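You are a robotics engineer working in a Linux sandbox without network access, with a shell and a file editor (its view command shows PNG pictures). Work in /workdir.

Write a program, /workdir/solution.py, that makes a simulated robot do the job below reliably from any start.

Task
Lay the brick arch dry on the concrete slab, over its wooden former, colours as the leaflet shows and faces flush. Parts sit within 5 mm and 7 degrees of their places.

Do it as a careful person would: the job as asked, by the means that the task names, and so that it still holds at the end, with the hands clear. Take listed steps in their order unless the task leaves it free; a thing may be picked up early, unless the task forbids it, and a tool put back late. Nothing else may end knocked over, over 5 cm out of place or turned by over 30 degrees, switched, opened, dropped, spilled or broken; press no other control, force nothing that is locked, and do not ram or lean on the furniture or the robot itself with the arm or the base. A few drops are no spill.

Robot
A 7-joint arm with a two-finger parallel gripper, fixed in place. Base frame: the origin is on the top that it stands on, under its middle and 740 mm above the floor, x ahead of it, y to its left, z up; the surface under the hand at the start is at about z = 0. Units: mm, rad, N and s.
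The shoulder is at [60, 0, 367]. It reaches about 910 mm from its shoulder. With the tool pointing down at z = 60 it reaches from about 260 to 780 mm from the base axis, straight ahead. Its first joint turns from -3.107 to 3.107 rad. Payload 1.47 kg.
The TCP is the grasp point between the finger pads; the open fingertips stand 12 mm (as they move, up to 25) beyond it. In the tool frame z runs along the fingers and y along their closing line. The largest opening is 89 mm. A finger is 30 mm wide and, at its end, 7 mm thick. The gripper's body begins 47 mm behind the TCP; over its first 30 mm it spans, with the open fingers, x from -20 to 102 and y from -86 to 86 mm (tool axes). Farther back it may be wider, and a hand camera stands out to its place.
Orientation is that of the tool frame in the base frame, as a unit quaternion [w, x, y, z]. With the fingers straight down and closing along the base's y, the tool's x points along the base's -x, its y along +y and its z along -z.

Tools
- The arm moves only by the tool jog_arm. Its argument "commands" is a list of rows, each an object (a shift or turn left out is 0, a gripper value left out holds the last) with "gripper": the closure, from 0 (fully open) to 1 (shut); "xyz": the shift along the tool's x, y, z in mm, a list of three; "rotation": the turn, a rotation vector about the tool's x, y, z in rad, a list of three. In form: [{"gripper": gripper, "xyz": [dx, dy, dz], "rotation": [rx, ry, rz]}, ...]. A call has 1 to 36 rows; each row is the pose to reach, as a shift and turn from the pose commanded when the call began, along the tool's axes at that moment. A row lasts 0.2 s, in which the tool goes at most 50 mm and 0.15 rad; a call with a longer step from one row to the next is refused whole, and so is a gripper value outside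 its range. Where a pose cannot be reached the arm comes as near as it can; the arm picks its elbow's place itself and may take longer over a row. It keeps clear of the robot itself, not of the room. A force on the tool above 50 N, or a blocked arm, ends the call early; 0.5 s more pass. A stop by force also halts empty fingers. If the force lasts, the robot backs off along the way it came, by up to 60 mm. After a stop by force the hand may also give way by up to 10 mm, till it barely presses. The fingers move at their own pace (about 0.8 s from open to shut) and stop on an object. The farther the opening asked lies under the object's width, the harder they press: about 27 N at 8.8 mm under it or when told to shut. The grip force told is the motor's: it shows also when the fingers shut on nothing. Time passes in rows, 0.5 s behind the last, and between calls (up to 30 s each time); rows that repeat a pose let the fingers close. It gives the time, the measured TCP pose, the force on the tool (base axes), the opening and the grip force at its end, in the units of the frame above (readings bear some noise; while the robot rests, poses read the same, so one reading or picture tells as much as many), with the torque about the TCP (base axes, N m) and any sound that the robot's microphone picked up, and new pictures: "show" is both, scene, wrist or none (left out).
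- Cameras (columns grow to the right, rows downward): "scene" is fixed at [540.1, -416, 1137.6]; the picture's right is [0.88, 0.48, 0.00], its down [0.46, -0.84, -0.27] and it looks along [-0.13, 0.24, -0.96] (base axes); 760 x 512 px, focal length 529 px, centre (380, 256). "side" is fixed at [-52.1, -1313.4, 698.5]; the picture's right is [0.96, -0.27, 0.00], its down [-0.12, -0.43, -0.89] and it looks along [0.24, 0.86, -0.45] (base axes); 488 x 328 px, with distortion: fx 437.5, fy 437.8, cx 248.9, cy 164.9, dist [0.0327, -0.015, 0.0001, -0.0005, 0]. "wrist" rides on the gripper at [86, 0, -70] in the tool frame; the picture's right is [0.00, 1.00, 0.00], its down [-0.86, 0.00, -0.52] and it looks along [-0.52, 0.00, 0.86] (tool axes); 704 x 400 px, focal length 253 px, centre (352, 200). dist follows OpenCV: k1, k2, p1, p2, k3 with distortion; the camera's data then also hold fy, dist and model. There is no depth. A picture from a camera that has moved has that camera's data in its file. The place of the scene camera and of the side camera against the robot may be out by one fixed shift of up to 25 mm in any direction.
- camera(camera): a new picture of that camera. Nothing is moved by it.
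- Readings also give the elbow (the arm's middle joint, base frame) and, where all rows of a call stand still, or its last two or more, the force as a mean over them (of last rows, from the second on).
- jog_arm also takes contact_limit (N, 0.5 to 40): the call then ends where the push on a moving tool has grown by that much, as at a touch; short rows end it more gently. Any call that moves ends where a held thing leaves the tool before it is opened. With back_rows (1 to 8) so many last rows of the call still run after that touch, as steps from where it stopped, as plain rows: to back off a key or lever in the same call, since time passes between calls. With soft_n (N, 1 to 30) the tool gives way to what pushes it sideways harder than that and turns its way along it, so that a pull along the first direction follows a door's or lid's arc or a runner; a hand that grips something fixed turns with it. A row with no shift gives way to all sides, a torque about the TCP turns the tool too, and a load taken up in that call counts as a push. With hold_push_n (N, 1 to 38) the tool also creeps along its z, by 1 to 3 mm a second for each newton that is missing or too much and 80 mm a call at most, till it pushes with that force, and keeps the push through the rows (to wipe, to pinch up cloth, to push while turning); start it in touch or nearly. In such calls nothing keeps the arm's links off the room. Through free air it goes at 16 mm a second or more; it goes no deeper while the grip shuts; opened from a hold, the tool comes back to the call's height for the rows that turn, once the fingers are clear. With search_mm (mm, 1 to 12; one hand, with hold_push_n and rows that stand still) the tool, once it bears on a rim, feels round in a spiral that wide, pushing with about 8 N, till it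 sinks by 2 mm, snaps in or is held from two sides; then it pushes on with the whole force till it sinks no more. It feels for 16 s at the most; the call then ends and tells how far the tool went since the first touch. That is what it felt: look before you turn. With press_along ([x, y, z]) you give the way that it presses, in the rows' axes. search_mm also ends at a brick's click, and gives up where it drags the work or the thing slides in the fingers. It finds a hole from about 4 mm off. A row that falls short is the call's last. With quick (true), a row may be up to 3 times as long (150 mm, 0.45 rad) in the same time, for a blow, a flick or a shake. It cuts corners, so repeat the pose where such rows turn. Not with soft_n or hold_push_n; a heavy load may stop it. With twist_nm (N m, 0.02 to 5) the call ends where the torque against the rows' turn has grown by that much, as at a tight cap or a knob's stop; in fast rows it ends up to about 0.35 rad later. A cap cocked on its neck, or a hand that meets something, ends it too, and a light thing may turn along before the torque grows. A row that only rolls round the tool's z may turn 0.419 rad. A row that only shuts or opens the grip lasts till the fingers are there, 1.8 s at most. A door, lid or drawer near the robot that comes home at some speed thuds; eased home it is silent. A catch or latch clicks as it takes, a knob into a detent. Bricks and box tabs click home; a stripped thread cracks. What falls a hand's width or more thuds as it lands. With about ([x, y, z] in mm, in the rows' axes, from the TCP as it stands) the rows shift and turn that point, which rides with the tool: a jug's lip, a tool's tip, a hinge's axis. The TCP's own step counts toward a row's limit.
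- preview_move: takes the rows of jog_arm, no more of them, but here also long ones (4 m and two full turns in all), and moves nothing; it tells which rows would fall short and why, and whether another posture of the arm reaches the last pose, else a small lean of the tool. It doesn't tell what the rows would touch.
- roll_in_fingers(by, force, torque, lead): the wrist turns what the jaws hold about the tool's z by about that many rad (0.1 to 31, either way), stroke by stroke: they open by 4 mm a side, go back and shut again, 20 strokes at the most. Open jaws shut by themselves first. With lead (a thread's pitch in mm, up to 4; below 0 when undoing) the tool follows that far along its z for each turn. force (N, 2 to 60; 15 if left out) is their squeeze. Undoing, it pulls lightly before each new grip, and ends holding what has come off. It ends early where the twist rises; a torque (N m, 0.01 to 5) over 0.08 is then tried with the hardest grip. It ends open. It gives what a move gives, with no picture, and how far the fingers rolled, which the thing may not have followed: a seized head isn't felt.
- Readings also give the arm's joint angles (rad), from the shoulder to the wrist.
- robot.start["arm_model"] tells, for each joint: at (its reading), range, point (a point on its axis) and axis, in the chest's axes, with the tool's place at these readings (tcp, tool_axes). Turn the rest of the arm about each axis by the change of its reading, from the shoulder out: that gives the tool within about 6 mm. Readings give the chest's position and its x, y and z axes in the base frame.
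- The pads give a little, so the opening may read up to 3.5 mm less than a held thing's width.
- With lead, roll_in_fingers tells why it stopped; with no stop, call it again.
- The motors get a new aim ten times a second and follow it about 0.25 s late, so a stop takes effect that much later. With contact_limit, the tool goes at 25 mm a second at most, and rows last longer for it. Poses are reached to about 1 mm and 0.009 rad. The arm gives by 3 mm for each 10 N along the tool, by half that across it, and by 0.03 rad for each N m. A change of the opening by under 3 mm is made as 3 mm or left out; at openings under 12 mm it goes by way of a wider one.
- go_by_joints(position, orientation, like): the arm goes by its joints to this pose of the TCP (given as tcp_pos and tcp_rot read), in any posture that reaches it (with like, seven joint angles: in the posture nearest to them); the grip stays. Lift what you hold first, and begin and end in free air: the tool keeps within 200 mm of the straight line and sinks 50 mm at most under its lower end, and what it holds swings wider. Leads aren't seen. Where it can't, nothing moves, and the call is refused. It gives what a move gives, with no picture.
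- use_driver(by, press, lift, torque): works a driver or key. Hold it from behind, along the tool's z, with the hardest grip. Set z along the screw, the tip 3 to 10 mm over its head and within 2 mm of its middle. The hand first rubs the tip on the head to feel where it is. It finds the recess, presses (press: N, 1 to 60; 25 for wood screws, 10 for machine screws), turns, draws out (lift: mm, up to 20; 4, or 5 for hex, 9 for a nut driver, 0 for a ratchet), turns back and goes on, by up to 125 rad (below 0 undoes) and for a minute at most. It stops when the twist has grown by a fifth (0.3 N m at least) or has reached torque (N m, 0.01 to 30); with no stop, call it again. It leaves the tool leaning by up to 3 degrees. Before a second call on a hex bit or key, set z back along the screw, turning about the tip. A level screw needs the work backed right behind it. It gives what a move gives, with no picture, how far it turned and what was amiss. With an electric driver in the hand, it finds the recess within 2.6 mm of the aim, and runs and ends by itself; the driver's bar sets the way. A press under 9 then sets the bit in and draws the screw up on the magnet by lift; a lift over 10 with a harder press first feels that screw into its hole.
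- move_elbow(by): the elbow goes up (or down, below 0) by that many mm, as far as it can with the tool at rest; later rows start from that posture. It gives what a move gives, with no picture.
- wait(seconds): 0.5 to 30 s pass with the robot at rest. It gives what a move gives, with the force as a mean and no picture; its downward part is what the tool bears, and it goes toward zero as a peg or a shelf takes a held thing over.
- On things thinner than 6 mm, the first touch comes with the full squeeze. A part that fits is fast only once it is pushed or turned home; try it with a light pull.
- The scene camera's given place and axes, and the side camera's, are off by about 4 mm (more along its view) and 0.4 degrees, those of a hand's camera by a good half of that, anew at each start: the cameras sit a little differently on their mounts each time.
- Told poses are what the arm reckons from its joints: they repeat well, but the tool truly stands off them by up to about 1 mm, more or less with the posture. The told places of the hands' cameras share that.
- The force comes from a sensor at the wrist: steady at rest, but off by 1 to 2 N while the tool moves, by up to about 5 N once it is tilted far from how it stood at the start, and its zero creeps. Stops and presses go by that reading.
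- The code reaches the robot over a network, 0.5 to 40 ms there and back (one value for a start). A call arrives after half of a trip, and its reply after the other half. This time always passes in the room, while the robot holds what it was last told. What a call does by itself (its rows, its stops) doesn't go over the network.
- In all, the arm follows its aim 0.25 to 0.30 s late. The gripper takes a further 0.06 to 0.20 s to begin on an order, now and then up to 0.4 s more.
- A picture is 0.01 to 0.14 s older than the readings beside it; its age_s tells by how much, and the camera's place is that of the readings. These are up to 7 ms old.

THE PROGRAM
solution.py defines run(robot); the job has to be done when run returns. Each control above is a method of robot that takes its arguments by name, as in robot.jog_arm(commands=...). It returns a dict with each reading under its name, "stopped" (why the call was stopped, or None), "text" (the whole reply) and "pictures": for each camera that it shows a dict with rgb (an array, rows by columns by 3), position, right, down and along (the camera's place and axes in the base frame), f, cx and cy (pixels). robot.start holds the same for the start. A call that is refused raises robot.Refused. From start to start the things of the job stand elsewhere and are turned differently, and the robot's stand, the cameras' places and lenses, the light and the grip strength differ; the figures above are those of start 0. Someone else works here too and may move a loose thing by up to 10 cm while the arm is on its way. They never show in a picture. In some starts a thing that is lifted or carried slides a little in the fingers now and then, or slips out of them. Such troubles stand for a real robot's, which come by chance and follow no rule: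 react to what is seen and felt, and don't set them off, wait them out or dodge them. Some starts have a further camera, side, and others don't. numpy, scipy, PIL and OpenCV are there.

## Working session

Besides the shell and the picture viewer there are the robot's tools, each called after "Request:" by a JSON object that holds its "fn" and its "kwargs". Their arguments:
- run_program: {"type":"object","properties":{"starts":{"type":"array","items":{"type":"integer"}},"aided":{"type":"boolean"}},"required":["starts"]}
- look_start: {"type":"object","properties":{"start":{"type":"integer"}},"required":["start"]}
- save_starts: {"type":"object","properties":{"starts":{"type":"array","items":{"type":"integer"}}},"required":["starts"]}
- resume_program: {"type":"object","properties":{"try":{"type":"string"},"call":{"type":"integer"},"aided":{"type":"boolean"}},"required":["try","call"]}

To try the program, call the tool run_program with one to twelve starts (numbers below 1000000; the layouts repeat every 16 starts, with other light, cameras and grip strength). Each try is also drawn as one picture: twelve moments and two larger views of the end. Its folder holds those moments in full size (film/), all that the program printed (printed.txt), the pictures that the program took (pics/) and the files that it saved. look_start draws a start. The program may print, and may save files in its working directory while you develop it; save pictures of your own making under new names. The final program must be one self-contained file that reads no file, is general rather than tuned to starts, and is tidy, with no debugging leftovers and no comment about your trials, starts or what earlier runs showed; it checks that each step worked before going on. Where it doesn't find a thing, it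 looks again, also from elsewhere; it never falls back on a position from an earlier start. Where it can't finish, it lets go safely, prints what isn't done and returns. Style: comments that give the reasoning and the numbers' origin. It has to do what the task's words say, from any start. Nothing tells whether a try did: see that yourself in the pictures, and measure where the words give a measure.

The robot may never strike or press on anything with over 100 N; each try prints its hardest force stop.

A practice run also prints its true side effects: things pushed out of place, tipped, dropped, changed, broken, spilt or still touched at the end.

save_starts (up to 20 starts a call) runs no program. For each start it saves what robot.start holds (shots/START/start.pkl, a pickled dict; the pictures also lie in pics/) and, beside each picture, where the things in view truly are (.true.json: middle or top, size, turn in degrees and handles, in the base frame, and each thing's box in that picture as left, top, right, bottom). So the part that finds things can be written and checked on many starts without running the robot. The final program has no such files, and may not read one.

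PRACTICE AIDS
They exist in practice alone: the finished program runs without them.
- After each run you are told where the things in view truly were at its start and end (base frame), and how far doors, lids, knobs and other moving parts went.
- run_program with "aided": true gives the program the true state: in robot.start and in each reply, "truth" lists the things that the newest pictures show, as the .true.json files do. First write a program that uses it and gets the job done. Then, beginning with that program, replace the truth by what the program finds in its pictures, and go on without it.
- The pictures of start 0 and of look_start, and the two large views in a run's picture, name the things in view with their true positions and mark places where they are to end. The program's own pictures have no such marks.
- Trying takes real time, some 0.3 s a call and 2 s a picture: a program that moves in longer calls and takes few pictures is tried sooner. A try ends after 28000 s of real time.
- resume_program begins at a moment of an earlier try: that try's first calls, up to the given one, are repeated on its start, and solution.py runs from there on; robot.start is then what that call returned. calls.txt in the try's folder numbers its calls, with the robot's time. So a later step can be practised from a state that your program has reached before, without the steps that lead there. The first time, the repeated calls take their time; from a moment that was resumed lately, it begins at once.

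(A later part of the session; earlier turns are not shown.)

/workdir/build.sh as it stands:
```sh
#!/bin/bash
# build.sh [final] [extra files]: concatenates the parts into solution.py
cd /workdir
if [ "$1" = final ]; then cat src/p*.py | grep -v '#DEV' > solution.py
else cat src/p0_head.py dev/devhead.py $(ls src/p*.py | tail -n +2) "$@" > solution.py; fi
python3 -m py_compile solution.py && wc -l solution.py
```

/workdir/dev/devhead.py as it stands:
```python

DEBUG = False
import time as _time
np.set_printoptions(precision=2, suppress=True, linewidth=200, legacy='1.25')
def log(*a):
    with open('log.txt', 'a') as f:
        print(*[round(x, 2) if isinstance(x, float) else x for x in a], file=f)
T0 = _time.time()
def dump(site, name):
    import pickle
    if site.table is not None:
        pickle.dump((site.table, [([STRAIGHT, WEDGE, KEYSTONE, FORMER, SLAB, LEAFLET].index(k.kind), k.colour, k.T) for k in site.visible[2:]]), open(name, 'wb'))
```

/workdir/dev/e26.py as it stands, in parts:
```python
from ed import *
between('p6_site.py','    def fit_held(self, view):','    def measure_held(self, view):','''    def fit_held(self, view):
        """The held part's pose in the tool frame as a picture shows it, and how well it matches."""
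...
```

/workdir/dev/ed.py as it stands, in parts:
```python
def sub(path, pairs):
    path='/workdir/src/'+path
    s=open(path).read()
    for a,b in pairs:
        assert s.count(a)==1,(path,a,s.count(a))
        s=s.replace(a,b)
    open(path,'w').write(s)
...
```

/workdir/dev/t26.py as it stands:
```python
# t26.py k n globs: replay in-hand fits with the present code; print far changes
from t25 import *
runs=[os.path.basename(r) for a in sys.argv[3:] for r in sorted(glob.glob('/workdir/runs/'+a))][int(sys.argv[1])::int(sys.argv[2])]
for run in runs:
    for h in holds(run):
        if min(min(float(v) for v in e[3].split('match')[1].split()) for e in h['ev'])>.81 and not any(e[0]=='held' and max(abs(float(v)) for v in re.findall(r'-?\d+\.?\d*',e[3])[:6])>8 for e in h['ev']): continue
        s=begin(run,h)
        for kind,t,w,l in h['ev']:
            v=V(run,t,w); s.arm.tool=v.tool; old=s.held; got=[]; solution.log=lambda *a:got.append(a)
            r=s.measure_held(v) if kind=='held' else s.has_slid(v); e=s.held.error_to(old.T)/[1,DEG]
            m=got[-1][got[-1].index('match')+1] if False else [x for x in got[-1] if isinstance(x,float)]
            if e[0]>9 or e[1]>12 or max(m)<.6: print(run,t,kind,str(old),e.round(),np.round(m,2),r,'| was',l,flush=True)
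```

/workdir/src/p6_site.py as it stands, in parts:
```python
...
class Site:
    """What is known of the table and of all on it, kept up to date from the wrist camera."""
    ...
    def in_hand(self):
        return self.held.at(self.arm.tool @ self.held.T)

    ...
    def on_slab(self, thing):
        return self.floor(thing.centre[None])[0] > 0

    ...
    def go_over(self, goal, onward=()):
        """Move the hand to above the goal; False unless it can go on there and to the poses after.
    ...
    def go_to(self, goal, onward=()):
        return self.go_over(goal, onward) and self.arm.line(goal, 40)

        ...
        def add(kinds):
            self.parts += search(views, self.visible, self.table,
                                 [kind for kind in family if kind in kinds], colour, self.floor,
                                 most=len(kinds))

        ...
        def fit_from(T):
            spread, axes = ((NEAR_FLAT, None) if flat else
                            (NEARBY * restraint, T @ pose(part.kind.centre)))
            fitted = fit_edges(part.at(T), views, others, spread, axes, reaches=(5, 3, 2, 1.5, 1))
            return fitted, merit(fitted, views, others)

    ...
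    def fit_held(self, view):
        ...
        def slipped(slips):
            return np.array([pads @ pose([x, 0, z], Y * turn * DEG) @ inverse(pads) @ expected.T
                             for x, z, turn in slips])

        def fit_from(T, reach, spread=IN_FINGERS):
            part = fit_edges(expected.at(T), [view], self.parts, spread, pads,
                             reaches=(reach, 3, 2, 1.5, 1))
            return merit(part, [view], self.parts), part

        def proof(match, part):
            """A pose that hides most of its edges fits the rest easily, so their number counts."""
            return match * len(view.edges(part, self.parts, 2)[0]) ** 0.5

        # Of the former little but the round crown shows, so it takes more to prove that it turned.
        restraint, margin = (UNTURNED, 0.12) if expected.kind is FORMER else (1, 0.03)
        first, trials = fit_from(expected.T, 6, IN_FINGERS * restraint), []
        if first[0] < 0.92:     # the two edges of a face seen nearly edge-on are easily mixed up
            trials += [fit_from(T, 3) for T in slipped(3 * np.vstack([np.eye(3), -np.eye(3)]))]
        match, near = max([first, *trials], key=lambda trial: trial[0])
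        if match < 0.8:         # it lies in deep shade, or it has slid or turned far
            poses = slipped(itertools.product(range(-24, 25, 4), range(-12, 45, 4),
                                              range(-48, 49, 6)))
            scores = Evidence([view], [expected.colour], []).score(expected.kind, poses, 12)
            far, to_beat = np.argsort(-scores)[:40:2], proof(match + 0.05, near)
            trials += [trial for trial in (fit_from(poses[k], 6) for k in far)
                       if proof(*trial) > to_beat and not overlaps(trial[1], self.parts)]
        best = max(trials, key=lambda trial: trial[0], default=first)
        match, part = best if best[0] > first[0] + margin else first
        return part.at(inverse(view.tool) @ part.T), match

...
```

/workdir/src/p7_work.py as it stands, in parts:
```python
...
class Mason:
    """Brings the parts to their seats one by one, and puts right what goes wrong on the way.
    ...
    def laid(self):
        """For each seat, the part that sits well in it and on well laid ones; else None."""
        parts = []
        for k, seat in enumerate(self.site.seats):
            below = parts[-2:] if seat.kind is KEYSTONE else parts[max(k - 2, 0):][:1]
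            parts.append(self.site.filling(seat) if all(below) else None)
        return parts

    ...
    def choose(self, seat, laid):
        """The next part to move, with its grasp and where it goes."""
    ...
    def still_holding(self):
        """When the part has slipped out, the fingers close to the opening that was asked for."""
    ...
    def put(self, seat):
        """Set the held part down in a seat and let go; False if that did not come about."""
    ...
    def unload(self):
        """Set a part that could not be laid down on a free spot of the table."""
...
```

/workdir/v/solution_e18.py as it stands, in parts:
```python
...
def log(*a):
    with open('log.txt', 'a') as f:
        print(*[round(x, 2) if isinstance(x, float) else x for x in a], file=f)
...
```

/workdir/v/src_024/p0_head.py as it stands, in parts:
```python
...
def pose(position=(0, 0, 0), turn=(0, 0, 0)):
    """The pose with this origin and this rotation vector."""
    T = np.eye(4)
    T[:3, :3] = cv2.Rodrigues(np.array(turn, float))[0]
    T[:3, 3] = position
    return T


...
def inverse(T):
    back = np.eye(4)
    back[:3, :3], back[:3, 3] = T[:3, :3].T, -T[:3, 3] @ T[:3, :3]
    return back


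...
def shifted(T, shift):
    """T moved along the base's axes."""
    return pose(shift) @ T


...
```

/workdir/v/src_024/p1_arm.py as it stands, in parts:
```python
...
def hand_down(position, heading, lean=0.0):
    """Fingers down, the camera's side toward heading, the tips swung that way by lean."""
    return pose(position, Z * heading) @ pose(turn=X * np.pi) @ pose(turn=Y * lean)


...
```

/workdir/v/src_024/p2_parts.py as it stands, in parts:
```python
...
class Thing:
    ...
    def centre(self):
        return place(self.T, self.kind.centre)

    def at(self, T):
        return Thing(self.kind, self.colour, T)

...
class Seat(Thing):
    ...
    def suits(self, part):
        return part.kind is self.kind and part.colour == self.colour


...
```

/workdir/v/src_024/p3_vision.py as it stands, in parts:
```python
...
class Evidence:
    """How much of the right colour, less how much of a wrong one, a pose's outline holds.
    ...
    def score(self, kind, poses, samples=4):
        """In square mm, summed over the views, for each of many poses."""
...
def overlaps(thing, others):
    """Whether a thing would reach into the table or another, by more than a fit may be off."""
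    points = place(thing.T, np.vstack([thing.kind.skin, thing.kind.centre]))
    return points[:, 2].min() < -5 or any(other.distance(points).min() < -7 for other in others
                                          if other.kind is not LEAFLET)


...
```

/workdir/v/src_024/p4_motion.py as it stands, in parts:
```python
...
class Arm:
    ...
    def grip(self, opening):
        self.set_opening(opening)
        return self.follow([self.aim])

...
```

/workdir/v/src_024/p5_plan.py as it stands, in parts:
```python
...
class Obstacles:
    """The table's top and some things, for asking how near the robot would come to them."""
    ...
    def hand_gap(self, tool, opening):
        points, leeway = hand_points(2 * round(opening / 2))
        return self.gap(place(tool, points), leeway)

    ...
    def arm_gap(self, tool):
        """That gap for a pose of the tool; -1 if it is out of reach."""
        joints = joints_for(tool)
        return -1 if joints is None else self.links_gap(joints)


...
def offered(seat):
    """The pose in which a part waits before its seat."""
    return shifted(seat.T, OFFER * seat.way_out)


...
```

```bash
cd /workdir/dev; cat > e27.py <<'E'
from ed import *
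sub('p6_site.py',[('''            poses = slipped(itertools.product(range(-24, 25, 4), range(-12, 45, 4),
                                              range(-48, 49, 6)))
            scores = Evidence([view], [expected.colour], []).score(expected.kind, poses, 12)
            far, to_beat = np.argsort(-scores)[:40:2], proof(match + 0.05, near)
            trials += [trial for trial in (fit_from(poses[k], 6) for k in far)
                       if proof(*trial) > to_beat and not overlaps(trial[1], self.parts)]
''','''            slips = np.mgrid[-24:25:4, -12:45:4, -48:49:6].reshape(3, -1).T     # all over the pads
            poses, to_beat = slipped(slips), proof(match + 0.05, near)
            scores = Evidence([view], [expected.colour], []).score(expected.kind, poses, 12)
            for turn in (48, 6) * 12:       # the best distinct ones, every other one barely turned
                k = np.where(abs(slips[:, 2]) <= turn, scores, -np.inf).argmax()
                scores[(abs(slips - slips[k]) <= (4, 4, 6)).all(1)] = -np.inf
                trial = fit_from(poses[k], 6)
                if proof(*trial) > to_beat and not overlaps(trial[1], self.parts):
                    trials.append(trial)
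''')])
E
python3 e27.py; cd ..; ./build.sh; cd dev; G='024* 021* 019* 017* 015* 014*'; set -f; (nohup python3 t26.py 0 2 $G > ../v/o1.txt 2>&1 &); timeout 520 python3 t26.py 1 2 $G > ../v/o2.txt 2>&1 ; sleep 40; cat ../v/o1.txt ../v/o2.txt; pgrep -f t26; cat inject.py
```

```text
2296 solution.py
021_start712 254.7 held red straight brick [22.  0.] [0.93] True | was held [ 7.04  0.87 21.49] [-0.05 -0.07  0.05] match 0.93
019_start612 432.2 held beige straight brick [10.  3.] [0.92] True | was held [-6.02 -0.13 24.08] [  0.04 -47.41  -0.06] match 0.66
019_start612 818.5 held red wedge brick [45. 36.] [0.97] True | was held [26.48  0.44 37.11] [ 0.19 36.33 -0.41] match 0.97
019_start620 120.0 held wooden former [38.  2.] [0.97] True | was held [-4.06  0.75 39.93] [ 0.13 12.42 -0.12] match 0.92
019_start622 603.2 held red wedge brick [38.  1.] [0.96] True | was held [-5.64  0.26 37.26] [ 0.26 -0.09  0.07] match 0.96
015_start209 458.8 held beige wedge brick [43.  4.] [0.94] True | was held [ 0.05 -0.69 42.32] [0.19 4.29 0.2 ] match 0.94
021_start706 118.2 held wooden former [35.  3.] [0.96] True | was held [ 5.34  0.33 32.88] [ 0.2   2.96 -0.24] match 0.94
019_start621 592.8 held beige wedge brick [28.  0.] [0.95] True | was held [ 3.61  0.22 27.71] [-0.05 32.95  0.18] match 0.72
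017_start400 451.4 held red wedge brick [41.  6.] [0.97] True | was held [ 2.51  0.35 39.84] [-0.03  5.83 -0.81] match 0.97
017_start400 487.8 held beige wedge brick [32.  2.] [0.94] True | was held [-10.28  -0.09  30.8 ] [ 0.06  2.08 -0.1 ] match 0.94
017_start400 624.3 held grey keystone [40.  2.] [0.94] True | was held [ 0.49 -1.61 40.47] [ 2.08  0.02 -0.17] match 0.95
017_start405 640.8 held red wedge brick [10.  0.] [0.97] True | was held [-8.26 -0.24 14.22] [ 0.37 40.17 -0.17] match 0.78


# practice only: lets go of the held part now and then, to exercise the recovery
_run = run
def run(robot):
    rng = np.random.default_rng(int(robot.start["pictures"]["wrist"]["rgb"].sum()))
    sites = []; init = Site.__init__
    def remember(self, arm): init(self, arm); sites.append(self)
    Site.__init__ = remember
    def hooked(name, p):
        plain = getattr(Arm, name)
        def method(arm, *a, **k):
            ok = plain(arm, *a, **k)
            site = sites[0]
            if site.held and arm.opening > arm.wanted + 5 and rng.random() < p and Obstacles(site.obstacles).hand_gap(arm.tool, arm.opening + 14) > 2:
                log('  INJECT', name, site.in_hand.centre); w = arm.wanted; arm.grip(min(w + 28, 88.8)); arm.grip(w)
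            return ok
        setattr(Arm, name, method)
    hooked('swing', 0.17); hooked('line', 0.015)
    _run(robot)
```

```bash
cd /workdir; cat > dev/inject2.py <<'E'


# practice only: corrupts knowledge, or drops a brick behind the arch, to exercise the recovery
_run = run
def run(robot):
    done = set(); choose, put = Mason.choose, Mason.put
    def bad_choose(self, seat, laid):
        k = laid.index(None); site = self.site
        if k == 12 and 'sink' not in done:
            done.add('sink')
            for p in site.parts:
                if seat.suits(p) and p not in laid:
                    log('  INJECT sink', p.centre); p.T = pose(p.centre - 45 * Z, X * .3) @ shifted(p.T, -p.centre)
        return choose(self, seat, laid)
    def bad_put(self, seat):
        site, arm = self.site, self.arm; k = self.laid().index(None)
        if k == 4 and 'drop' not in done and site.slab.centre[0] < 320:
            done.add('drop')
            for h in range(140, 400, 20):
                T = hand_down([200, site.slab.centre[1] - 15, h], np.pi / 2)
                o = Obstacles(site.obstacles)
                if min(o.hand_gap(T, 80), o.arm_gap(T)) > 22 and site.go_to(T): break
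            log('  INJECT drop', site.in_hand.centre); w = arm.wanted; arm.grip(w + 28); arm.grip(w)
            return self.still_holding() and False
        if k == 9 and 'hold' not in done and site.on_slab(seat):
            done.add('hold'); log('  INJECT hold')
            site.go_over(offered(seat) @ inverse(site.held.T))
            if not self.still_holding(): return False
            site.held = site.held.at(pose([0, 0, 20], Y * .5) @ site.held.T)
            keep = Site.measure_held; Site.measure_held = lambda s, v: True
            self.unload(); Site.measure_held = keep
            return False
        return put(self, seat)
    Mason.choose, Mason.put = bad_choose, bad_put
    _run(robot)
E
./build.sh dev/inject2.py; cat src/p1_arm.py | grep -n "def "
```

```text
2331 solution.py
20:def links(q):
29:def joints_for(tool):
59:def hand_down(position, heading, lean=0.0):
64:def aimed_at(point, distance, heading, lean):
```

Request:
{"fn": "run_program", "kwargs": {"starts": [913,914,904,912,908,915], "aided": true}}

```text
start 913: the program ran to its end; ended at 772 s after 554 calls; force stops 0; side effects: none; picture: runs/025_start913/film.png
truly, at the start (base frame, mm): wooden former middle [197.0, -271.0, 87.0], turned 84.0 degrees; red straight brick middle [510.0, 138.0, 15.0], turned -74.0 degrees; red straight brick middle [419.0, 160.0, 15.0], turned -62.0 degrees; beige straight brick middle [458.0, 23.0, 15.0], turned 64.0 degrees; beige straight brick middle [477.0, 393.0, 15.0], turned -82.0 degrees; red straight brick middle [462.0, -167.0, 15.0], turned -68.0 degrees; red straight brick middle [438.0, 256.0, 15.0], turned -33.0 degrees; beige wedge brick middle [315.0, -133.0, 20.0], turned 85.0 degrees; beige wedge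 brick middle [299.0, 403.0, 20.0], turned 73.0 degrees; red wedge brick middle [302.0, -262.0, 20.0], turned 106.0 degrees; red wedge brick middle [297.0, 510.0, 20.0], turned 57.0 degrees; beige wedge brick middle [476.0, -291.0, 33.0], turned -60.0 degrees; beige wedge brick middle [393.0, 477.0, 33.0], turned 148.0 degrees; red wedge brick middle [197.0, 511.0, 33.0], turned 25.0 degrees; red wedge brick middle [177.0, 424.0, 33.0], turned 84.0 degrees; grey keystone middle [170.0, 337.0, 42.0], turned 73.0 degrees
truly, at the end (base frame, mm): wooden former middle [306.0, 110.0, 109.0], turned -90.0 degrees; red straight brick middle [306.0, -11.0, 97.0], turned -90.0 degrees; red straight brick middle [306.0, 233.0, 37.0], turned 90.0 degrees; beige straight brick middle [306.0, -12.0, 67.0], turned 90.0 degrees; beige straight brick middle [306.0, 231.0, 67.0], turned -89.0 degrees; red straight brick middle [305.0, -11.0, 37.0], turned 90.0 degrees; red straight brick middle [306.0, 233.0, 97.0], turned 90.0 degrees; beige wedge brick middle [306.0, -7.0, 132.0], turned 90.0 degrees; beige wedge brick middle [306.0, 228.0, 132.0], turned 90.0 degrees; red wedge brick middle [306.0, 213.0, 170.0], turned -90.0 degrees; red wedge brick middle [306.0, 7.0, 170.0], turned -90.0 degrees; beige wedge brick middle [306.0, 34.0, 201.0], turned 90.0 degrees; beige wedge brick middle [306.0, 187.0, 202.0], turned -90.0 degrees; red wedge brick middle [306.0, 71.0, 223.0], turned 90.0 degrees; red wedge brick middle [306.0, 152.0, 222.0], turned 90.0 degrees; grey keystone middle [306.0, 112.0, 239.0], turned 90.0 degrees
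The beige straight brick has slipped out of the fingers.
No move is left, so all is looked at again.
The arch is laid.

start 914: the program ran to its end; ended at 1181 s after 848 calls; force stops 0; side effects: none; picture: runs/025_start914/film.png
truly, at the start (base frame, mm): wooden former middle [75.0, -212.0, 87.0], turned -24.0 degrees; red straight brick middle [490.0, 121.0, 15.0], turned -125.0 degrees; red straight brick middle [487.0, 217.0, 15.0], turned -83.0 degrees; beige straight brick middle [491.0, 18.0, 15.0], turned 9.0 degrees; beige straight brick middle [449.0, 325.0, 15.0], turned 105.0 degrees; red straight brick middle [410.0, -100.0, 15.0], turned 153.0 degrees; red straight brick middle [423.0, 420.0, 15.0], turned 108.0 degrees; beige wedge brick middle [220.0, -115.0, 20.0], turned 79.0 degrees; beige wedge brick middle [272.0, 406.0, 20.0], turned 110.0 degrees; red wedge brick middle [320.0, -173.0, 20.0], turned 76.0 degrees; red wedge brick middle [269.0, 534.0, 20.0], turned 58.0 degrees; beige wedge brick middle [402.0, -215.0, 33.0], turned 90.0 degrees; beige wedge brick middle [392.0, 228.0, 33.0], turned -23.0 degrees; red wedge brick middle [177.0, 350.0, 33.0], turned -165.0 degrees; red wedge brick middle [268.0, 714.0, 33.0], turned -152.0 degrees; grey keystone middle [440.0, 601.0, 42.0], turned 54.0 degrees
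truly, at the end (base frame, mm): wooden former middle [306.0, 159.0, 109.0], turned 90.0 degrees; red straight brick middle [306.0, 39.0, 37.0], turned 90.0 degrees; red straight brick middle [304.0, 282.0, 37.0], turned 90.0 degrees; beige straight brick middle [305.0, 281.0, 67.0], turned 90.0 degrees; beige straight brick middle [304.0, 38.0, 67.0], turned 90.0 degrees; red straight brick middle [305.0, 280.0, 97.0], turned 90.0 degrees; red straight brick middle [305.0, 38.0, 97.0], turned -90.0 degrees; beige wedge brick middle [306.0, 83.0, 202.0], turned 90.0 degrees; beige wedge brick middle [305.0, 277.0, 132.0], turned 90.0 degrees; red wedge brick middle [305.0, 118.0, 222.0], turned 90.0 degrees; red wedge brick middle [306.0, 262.0, 170.0], turned 90.0 degrees; beige wedge brick middle [305.0, 236.0, 202.0], turned 90.0 degrees; beige wedge brick middle [306.0, 42.0, 132.0], turned 90.0 degrees; red wedge brick middle [304.0, 57.0, 170.0], turned 90.0 degrees; red wedge brick middle [305.0, 201.0, 222.0], turned -90.0 degrees; grey keystone middle [305.0, 159.0, 239.0], turned -90.0 degrees
The beige straight brick has slipped out of the fingers.
The beige straight brick is taken off the slab.
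The red straight brick is taken off the slab.
The red straight brick is taken off the slab.
The wooden former is taken off the slab.
No move is left, so all is looked at again.
The arch is laid.

start 904: the program ran to its end; ended at 1341 s after 964 calls; force stops 0; side effects: arch wedge2b on the floor; picture: runs/025_start904/film.png
truly, at the start (base frame, mm): wooden former middle [216.0, -206.0, 87.0], turned -92.0 degrees; red straight brick middle [471.0, 183.0, 15.0], turned 99.0 degrees; red straight brick middle [453.0, 332.0, 15.0], turned 78.0 degrees; beige straight brick middle [420.0, 34.0, 15.0], turned 173.0 degrees; beige straight brick middle [506.0, 685.0, 15.0], turned 96.0 degrees; red straight brick middle [452.0, -105.0, 15.0], turned 129.0 degrees; red straight brick middle [210.0, 472.0, 15.0], turned 21.0 degrees; beige wedge brick middle [206.0, 33.0, 20.0], turned 84.0 degrees; beige wedge brick middle [349.0, 489.0, 20.0], turned 54.0 degrees; red wedge brick middle [322.0, -122.0, 20.0], turned 102.0 degrees; red wedge brick middle [373.0, 608.0, 20.0], turned 92.0 degrees; beige wedge brick middle [392.0, 114.0, 33.0], turned 21.0 degrees; beige wedge brick middle [454.0, 502.0, 33.0], turned -123.0 degrees; red wedge brick middle [154.0, 265.0, 33.0], turned 78.0 degrees; red wedge brick middle [412.0, 726.0, 33.0], turned -172.0 degrees; grey keystone middle [213.0, 615.0, 42.0], turned 98.0 degrees
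truly, at the end (base frame, mm): wooden former middle [305.0, 210.0, 109.0], turned -90.0 degrees; red straight brick middle [305.0, 88.0, 37.0], turned -90.0 degrees; red straight brick middle [306.0, 331.0, 37.0], turned -90.0 degrees; beige straight brick middle [305.0, 331.0, 67.0], turned 90.0 degrees; beige straight brick middle [305.0, 88.0, 67.0], turned 90.0 degrees; red straight brick middle [305.0, 88.0, 97.0], turned -90.0 degrees; red straight brick middle [305.0, 332.0, 97.0], turned 90.0 degrees; beige wedge brick middle [305.0, 92.0, 132.0], turned 90.0 degrees; beige wedge brick middle [305.0, 327.0, 132.0], turned 90.0 degrees; red wedge brick middle [305.0, 313.0, 171.0], turned -90.0 degrees; red wedge brick middle [306.0, 108.0, 170.0], turned -90.0 degrees; beige wedge brick middle [305.0, 286.0, 202.0], turned -90.0 degrees; beige wedge brick middle [220.0, 287.0, -720.0], turned 26.0 degrees; red wedge brick middle [154.0, 265.0, 33.0], turned 78.0 degrees; red wedge brick middle [412.0, 726.0, 33.0], turned -172.0 degrees; grey keystone middle [213.0, 615.0, 42.0], turned 98.0 degrees
The red straight brick has slipped out of the fingers.
The beige straight brick has slipped out of the fingers.
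The red straight brick is taken off the slab.
The beige straight brick is taken off the slab.
The red straight brick is taken off the slab.
The wooden former is taken off the slab.
The beige straight brick has slipped out of the fingers.
No move is left, so all is looked at again.
The beige wedge brick has slipped out of the fingers.
Stopped: a beige wedge brick is nowhere to be seen.
Not laid: beige wedge brick, red wedge brick, red wedge brick, grey keystone

start 912: the program ran to its end; ended at 830 s after 614 calls; force stops 0; side effects: none; picture: runs/025_start912/film.png
truly, at the start (base frame, mm): wooden former middle [22.0, -223.0, 87.0], turned 28.0 degrees; red straight brick middle [421.0, -181.0, 15.0], turned 173.0 degrees; red straight brick middle [549.0, -134.0, 15.0], turned -86.0 degrees; beige straight brick middle [252.0, -405.0, 15.0], turned -64.0 degrees; beige straight brick middle [625.0, -41.0, 15.0], turned 117.0 degrees; red straight brick middle [145.0, -539.0, 15.0], turned 143.0 degrees; red straight brick middle [689.0, 100.0, 15.0], turned 25.0 degrees; beige wedge brick middle [286.0, -284.0, 20.0], turned 14.0 degrees; beige wedge brick middle [585.0, 115.0, 20.0], turned 42.0 degrees; red wedge brick middle [171.0, -319.0, 20.0], turned 50.0 degrees; red wedge brick middle [644.0, 210.0, 20.0], turned 34.0 degrees; beige wedge brick middle [-45.0, -370.0, 33.0], turned -78.0 degrees; beige wedge brick middle [586.0, 306.0, 33.0], turned 108.0 degrees; red wedge brick middle [339.0, 93.0, 33.0], turned 160.0 degrees; red wedge brick middle [408.0, 173.0, 33.0], turned -48.0 degrees; grey keystone middle [512.0, 153.0, 42.0], turned 148.0 degrees
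truly, at the end (base frame, mm): wooden former middle [364.0, -67.0, 109.0], turned 45.0 degrees; red straight brick middle [279.0, -154.0, 37.0], turned 45.0 degrees; red straight brick middle [450.0, 18.0, 37.0], turned 45.0 degrees; beige straight brick middle [279.0, -153.0, 67.0], turned -135.0 degrees; beige straight brick middle [451.0, 18.0, 67.0], turned 45.0 degrees; red straight brick middle [279.0, -153.0, 97.0], turned -135.0 degrees; red straight brick middle [451.0, 18.0, 97.0], turned -135.0 degrees; beige wedge brick middle [448.0, 16.0, 132.0], turned -135.0 degrees; beige wedge brick middle [283.0, -151.0, 132.0], turned -135.0 degrees; red wedge brick middle [437.0, 6.0, 170.0], turned -135.0 degrees; red wedge brick middle [292.0, -140.0, 171.0], turned -135.0 degrees; beige wedge brick middle [310.0, -121.0, 202.0], turned -135.0 degrees; beige wedge brick middle [418.0, -13.0, 202.0], turned 45.0 degrees; red wedge brick middle [393.0, -37.0, 222.0], turned -135.0 degrees; red wedge brick middle [335.0, -96.0, 223.0], turned -135.0 degrees; grey keystone middle [365.0, -67.0, 239.0], turned 45.0 degrees
The beige wedge brick has slipped out of the fingers.
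No move is left, so all is looked at again.
The arch is laid.

start 908: the program ran to its end; ended at 795 s after 585 calls; force stops 0; side effects: none; picture: runs/025_start908/film.png
truly, at the start (base frame, mm): wooden former middle [163.0, -233.0, 87.0], turned -75.0 degrees; red straight brick middle [485.0, 44.0, 15.0], turned 78.0 degrees; red straight brick middle [469.0, 186.0, 15.0], turned -139.0 degrees; beige straight brick middle [487.0, -88.0, 15.0], turned -95.0 degrees; beige straight brick middle [439.0, 391.0, 15.0], turned 115.0 degrees; red straight brick middle [432.0, -337.0, 15.0], turned -98.0 degrees; red straight brick middle [491.0, 572.0, 15.0], turned -82.0 degrees; beige wedge brick middle [361.0, -177.0, 20.0], turned 101.0 degrees; beige wedge brick middle [268.0, 338.0, 20.0], turned 87.0 degrees; red wedge brick middle [282.0, -288.0, 20.0], turned 63.0 degrees; red wedge brick middle [354.0, 496.0, 20.0], turned 91.0 degrees; beige wedge brick middle [486.0, -195.0, 33.0], turned 40.0 degrees; beige wedge brick middle [331.0, 650.0, 33.0], turned 30.0 degrees; red wedge brick middle [172.0, 512.0, 33.0], turned -166.0 degrees; red wedge brick middle [202.0, 651.0, 33.0], turned -123.0 degrees; grey keystone middle [186.0, 379.0, 42.0], turned -27.0 degrees
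truly, at the end (base frame, mm): wooden former middle [306.0, 111.0, 109.0], turned -90.0 degrees; red straight brick middle [306.0, -11.0, 37.0], turned 90.0 degrees; red straight brick middle [306.0, 232.0, 37.0], turned -90.0 degrees; beige straight brick middle [305.0, -11.0, 67.0], turned 90.0 degrees; beige straight brick middle [305.0, 232.0, 67.0], turned -90.0 degrees; red straight brick middle [305.0, -11.0, 97.0], turned 90.0 degrees; red straight brick middle [305.0, 231.0, 97.0], turned 90.0 degrees; beige wedge brick middle [305.0, -7.0, 132.0], turned 90.0 degrees; beige wedge brick middle [305.0, 187.0, 202.0], turned 90.0 degrees; red wedge brick middle [306.0, 8.0, 170.0], turned 90.0 degrees; red wedge brick middle [306.0, 213.0, 171.0], turned 90.0 degrees; beige wedge brick middle [305.0, 34.0, 202.0], turned -90.0 degrees; beige wedge brick middle [304.0, 227.0, 132.0], turned 90.0 degrees; red wedge brick middle [306.0, 69.0, 222.0], turned -90.0 degrees; red wedge brick middle [305.0, 152.0, 223.0], turned -91.0 degrees; grey keystone middle [306.0, 110.0, 239.0], turned -90.0 degrees
The beige straight brick has slipped out of the fingers.
No move is left, so all is looked at again.
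The arch is laid.

start 915: the program ran to its end; ended at 1092 s after 783 calls; force stops 0; side effects: none; picture: runs/025_start915/film.png
truly, at the start (base frame, mm): wooden former middle [163.0, -195.0, 87.0], turned 40.0 degrees; red straight brick middle [445.0, -152.0, 15.0], turned -48.0 degrees; red straight brick middle [509.0, -49.0, 15.0], turned -141.0 degrees; beige straight brick middle [433.0, -270.0, 15.0], turned 156.0 degrees; beige straight brick middle [650.0, 54.0, 15.0], turned 151.0 degrees; red straight brick middle [298.0, -279.0, 15.0], turned -135.0 degrees; red straight brick middle [615.0, -103.0, 15.0], turned 47.0 degrees; beige wedge brick middle [258.0, -204.0, 20.0], turned 43.0 degrees; beige wedge brick middle [564.0, 215.0, 20.0], turned 78.0 degrees; red wedge brick middle [201.0, -329.0, 20.0], turned 30.0 degrees; red wedge brick middle [674.0, 260.0, 20.0], turned 37.0 degrees; beige wedge brick middle [280.0, -409.0, 33.0], turned -19.0 degrees; beige wedge brick middle [797.0, 203.0, 33.0], turned 48.0 degrees; red wedge brick middle [330.0, 119.0, 33.0], turned -55.0 degrees; red wedge brick middle [384.0, 195.0, 33.0], turned 142.0 degrees; grey keystone middle [793.0, 87.0, 42.0], turned -114.0 degrees
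truly, at the end (base frame, mm): wooden former middle [436.0, 4.0, 109.0], turned -135.0 degrees; red straight brick middle [351.0, -81.0, 37.0], turned -135.0 degrees; red straight brick middle [349.0, -82.0, 97.0], turned 45.0 degrees; beige straight brick middle [352.0, -82.0, 67.0], turned 45.0 degrees; beige straight brick middle [522.0, 90.0, 67.0], turned -136.0 degrees; red straight brick middle [522.0, 90.0, 97.0], turned -135.0 degrees; red straight brick middle [521.0, 89.0, 37.0], turned 45.0 degrees; beige wedge brick middle [353.0, -80.0, 132.0], turned 45.0 degrees; beige wedge brick middle [519.0, 86.0, 132.0], turned 45.0 degrees; red wedge brick middle [364.0, -70.0, 170.0], turned 45.0 degrees; red wedge brick middle [509.0, 76.0, 171.0], turned 45.0 degrees; beige wedge brick middle [382.0, -51.0, 202.0], turned -135.0 degrees; beige wedge brick middle [490.0, 57.0, 202.0], turned 45.0 degrees; red wedge brick middle [407.0, -26.0, 222.0], turned -135.0 degrees; red wedge brick middle [465.0, 33.0, 222.0], turned 45.0 degrees; grey keystone middle [437.0, 3.0, 239.0], turned -135.0 degrees
The red straight brick has slipped out of the fingers.
The red straight brick has slipped out of the fingers.
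The beige straight brick has slipped out of the fingers.
The red straight brick has slipped out of the fingers.
The red straight brick has slipped out of the fingers.
The red straight brick has slipped out of the fingers.
The red wedge brick has slipped out of the fingers.
The red wedge brick has slipped out of the fingers.
No move is left, so all is looked at again.
The arch is laid.
```

```bash
cd /workdir/runs; for r in 025_start904 025_start915; do echo == $r; grep -n "MOVE\|DROPPED\|INJECT" $r/log.txt | cut -c1-150 | grep -B1 DROPPED; done; n=$(grep -n DROPPED 025_start904/log.txt | tail -1 | cut -d: -f1); sed -n "$((n-14)),$((n+3))p" 025_start904/log.txt | cut -c1-220
```

```text
== 025_start904
119:MOVE 2 red straight brick [471.14 182.35  15.01] -> [304.88  88.92  35.89] cost 1.1 w 50.0 lean 20 20 real 375.94
130:  DROPPED [471.4  183.21  65.28]
--
221:  INJECT drop [199.85 186.6  181.  ]
224:  DROPPED [199.87 186.8  180.7 ]
--
529:MOVE 4 beige straight brick [281.81 538.04  14.71] -> [304.92  88.92  65.89] cost 1.76 w 50.0 lean 30 30 real 820.79
540:  DROPPED [281.81 538.52  64.86]
--
864:MOVE 12 beige wedge brick [454.19 501.52  35.78] -> [305.15 131.41 203.65] cost 0.55 w 50.0 lean 20 20 real 1134.68
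876:  DROPPED [422.86 306.86 207.14]
== 025_start915
99:MOVE 2 red straight brick [ 617.31 -103.1    15.31] -> [521.3   88.75  37.79] cost 1.11 w 50.0 lean 20 20 real 337.79
110:  DROPPED [ 615.35 -102.78   65.1 ]
124:MOVE 2 red straight brick [616.14 -94.08  14.94] -> [521.3   88.75  37.79] cost 1.11 w 50.0 lean 20 20 real 367.64
134:  DROPPED [615.87 -93.74  63.31]
--
203:MOVE 4 beige straight brick [652.08  54.03  15.25] -> [521.25  88.71  67.79] cost 0.77 w 50.0 lean 10 10 real 447.62
215:  DROPPED [650.36  53.02  65.83]
--
264:MOVE 5 red straight brick [ 299.76 -279.13   15.34] -> [351.03 -81.41  97.33] cost 0.87 w 50.0 lean 10 10 real 496.75
279:  DROPPED [ 456.61 -172.2   309.58]
300:MOVE 5 red straight brick [ 451.6  -172.66   15.19] -> [351.03 -81.41  97.33] cost 0.75 w 50.0 lean 0 0 real 531.54
313:  DROPPED [ 398.17 -116.25  207.41]
335:MOVE 5 red straight brick [510.17 -49.31  15.07] -> [ 581. -113.   15.] cost 1.53 w 68.0 lean 0 0 real 564.9
347:  DROPPED [536.53 -70.14 131.64]
--
504:MOVE 9 red wedge brick [ 200.1  -330.59   21.23] -> [361.83 -70.59 172.91] cost 0.41 w 50.0 lean 10 10 real 723.19
516:  DROPPED [ 200.1  -331.13   71.66]
--
554:MOVE 9 red wedge brick [ 136.06 -391.12   21.45] -> [361.83 -70.59 172.91] cost 0.46 w 50.0 lean 9 10 real 774.78
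567:  DROPPED [ 298.15 -275.82  185.62]
  drift [-0.12  0.48  0.17] [-0.28 -0.03  0.85] 0.95
  ARCH [[0.3, 0.2], [0.9, 0.9], [0.7, 0.9], [0.5, 1.1], [0.2, 0.9], [2.5, 1.5], [1.0, 0.4], [0.4, 0.6], [3.0, 0.9], [2.1, 0.2], [2.7, 0.9], [1.2, 0.4], [84.8, 40.8], [84.9, 40.0], [84.3, 40.9], [459.9, 8.9]]
MOVE 12 beige wedge brick [454.19 501.52  35.78] -> [305.15 131.41 203.65] cost 0.55 w 50.0 lean 20 20 real 1134.68
    jog 1132.7 1 [326.9 132.4 334.8] err [0.18 0.1  0.68] 1.48 F [ 0.1  0.2 -0.1] w 68.4 elb 2 
    jog swing 1134.1 [426.3 308.6 268.2] err [ 0.38  0.32 -0.55] 7.39 jerr 0.05 w 68.4 
    jog swing 1135.5 [436.7 474.2 121.9] err [ 0.15  0.18 -0.65] 4.74 jerr 0.04 w 68.4 
  refit beige wedge brick [453.76 502.08  35.64] moved [-0.44  0.56 -0.14] 0.19 match 0.96 True
    jog 1136.5 2 [439.  479.2 108.5] err [0.29 0.33 0.24] 2.31 F [ 0.3  0.1 -0.3] w 68.4 elb 7 
    jog 1139.9 5 [450.7 497.   47.4] err [-0.15 -0.59  0.19] 2.31 F [ 0.1  0.3 -0.2] w 68.4 elb 13 
    jog 1141.0 1 [450.8 497.   47.5] err [ 0.03 -0.29  0.2 ] 1.15 F [0.4 0.3 0.2] w 50.0 elb 14 
    jog 1143.0 7 [450.6 497.6  97.2] err [-0.25  0.01 -0.01] 4.9 F [ 0.3  0.2 -2.8] w 50.0 elb 24 
    jog 1144.5 4 [432.5 474.1 150. ] err [0.3 0.1 0. ] 3.81 F [ 0.5  0.4 -2.8] w 50.0 elb 26 
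    jog swing 1147.4 [423.7 301.7 220.2] err [ 9.56 24.25 -4.84] 254.27 jerr 0.37 w 35.6 the held thing left the tool; the commanded pose is now the measured one
    jog 1148.1 1 [423.2 302.7 219.7] err [-0.5  1.  -0.5] 2.81 F [ 0.3  0.2 -0.1] w 35.6 elb 1 
  DROPPED [422.86 306.86 207.14]
    jog 1151.3 5 [423.1 302.4 279.7] err [-0.35  0.2  -0.25] 1.41 F [ 0.3  0.3 -0.2] w 35.6 elb 1 
    jog 1152.7 1 [423.1 302.4 279.4] err [-0.17  0.1  -0.42] 0.7 F [ 0.3  0.3 -0.3] w 88.9 elb 1 
    jog swing 1155.1 [326.8 286.4 334.9] err [0.23 0.17 0.54] 4.15 jerr 0.0 w 88.9 
```

```bash
cd /workdir; ./build.sh final; awk 'length>100' solution.py; python3 dev/unused.py; cp solution.py v/final_026.py; rm -rf v/src_026; cp -r src v/src_026; diff v/final_024.py solution.py
```

```text
2251 solution.py
unused def run
1784a1785,1795
>     def survey_again(self):
>         """Trust nothing that is known of the parts: find them afresh in new pictures."""
>         views = self.views_of(self.tour())
>         loose = [part for part in self.parts if not self.on_slab(part)]
>         self.parts = [part for part in self.parts if part not in loose]
>         self.find_parts(views)
>         for part in loose:
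>             if self.lacks(part) and not self.settled(part):
>                 self.recover(part.centre, 0)
>         self.arch_in_doubt = True
> 
1810c1821,1825
<             return merit(part, [view], self.parts), inverse(view.tool) @ part.T
---
>             return merit(part, [view], self.parts), part
> 
>         def proof(match, part):
>             """A pose that hides most of its edges fits the rest easily, so their number counts."""
>             return match * len(view.edges(part, self.parts, 2)[0]) ** 0.5
1817,1819c1832,1835
<         if max(match for match, _ in [first, *trials]) < 0.8:       # it has slid or turned far
<             poses = slipped(itertools.product(range(-24, 25, 4), range(-12, 45, 4),
<                                               range(-48, 49, 6)))
---
>         match, near = max([first, *trials], key=lambda trial: trial[0])
>         if match < 0.8:         # it lies in deep shade, or it has slid or turned far
>             slips = np.mgrid[-24:25:4, -12:45:4, -48:49:6].reshape(3, -1).T     # all over the pads
>             poses, to_beat = slipped(slips), proof(match + 0.05, near)
1821c1837,1842
<             trials += [fit_from(poses[k], 6) for k in np.argsort(-scores)[:40:2]]
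---
>             for turn in (48, 6) * 12:       # the best distinct ones, every other one barely turned
>                 k = np.where(abs(slips[:, 2]) <= turn, scores, -np.inf).argmax()
>                 scores[(abs(slips - slips[k]) <= (4, 4, 6)).all(1)] = -np.inf
>                 trial = fit_from(poses[k], 6)
>                 if proof(*trial) > to_beat and not overlaps(trial[1], self.parts):
>                     trials.append(trial)
1823,1824c1844,1845
<         match, T = best if best[0] > first[0] + margin else first
<         return self.held.at(T), match
---
>         match, part = best if best[0] > first[0] + margin else first
>         return part.at(inverse(view.tool) @ part.T), match
1861a1883
>         self.stuck = False      # whether all has been looked at again since the last good move
1900c1922
<         """Make one move. When no other is left, the grasps that have failed get another chance."""
---
>         """Make one move. If none is left, try the failed grasps again, then look at all afresh."""
1904c1926,1928
<             if not self.barred:
---
>             if self.barred:
>                 return self.barred.clear()
>             if self.stuck:
1906c1930,1933
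<             return self.barred.clear()
---
>             print("No move is left, so all is looked at again.")
>             self.stuck = True
>             self.arm.set_opening(FULL_OPENING)
>             return self.site.survey_again()
1908c1935
<             self.barred.clear()
---
>             self.barred, self.stuck = [], False
2172a2200,2202
>         elif part in site.parts and not site.settled(part):     # it has nothing to lean on there
>             site.forget(part)
>             site.find_parts([view])
```

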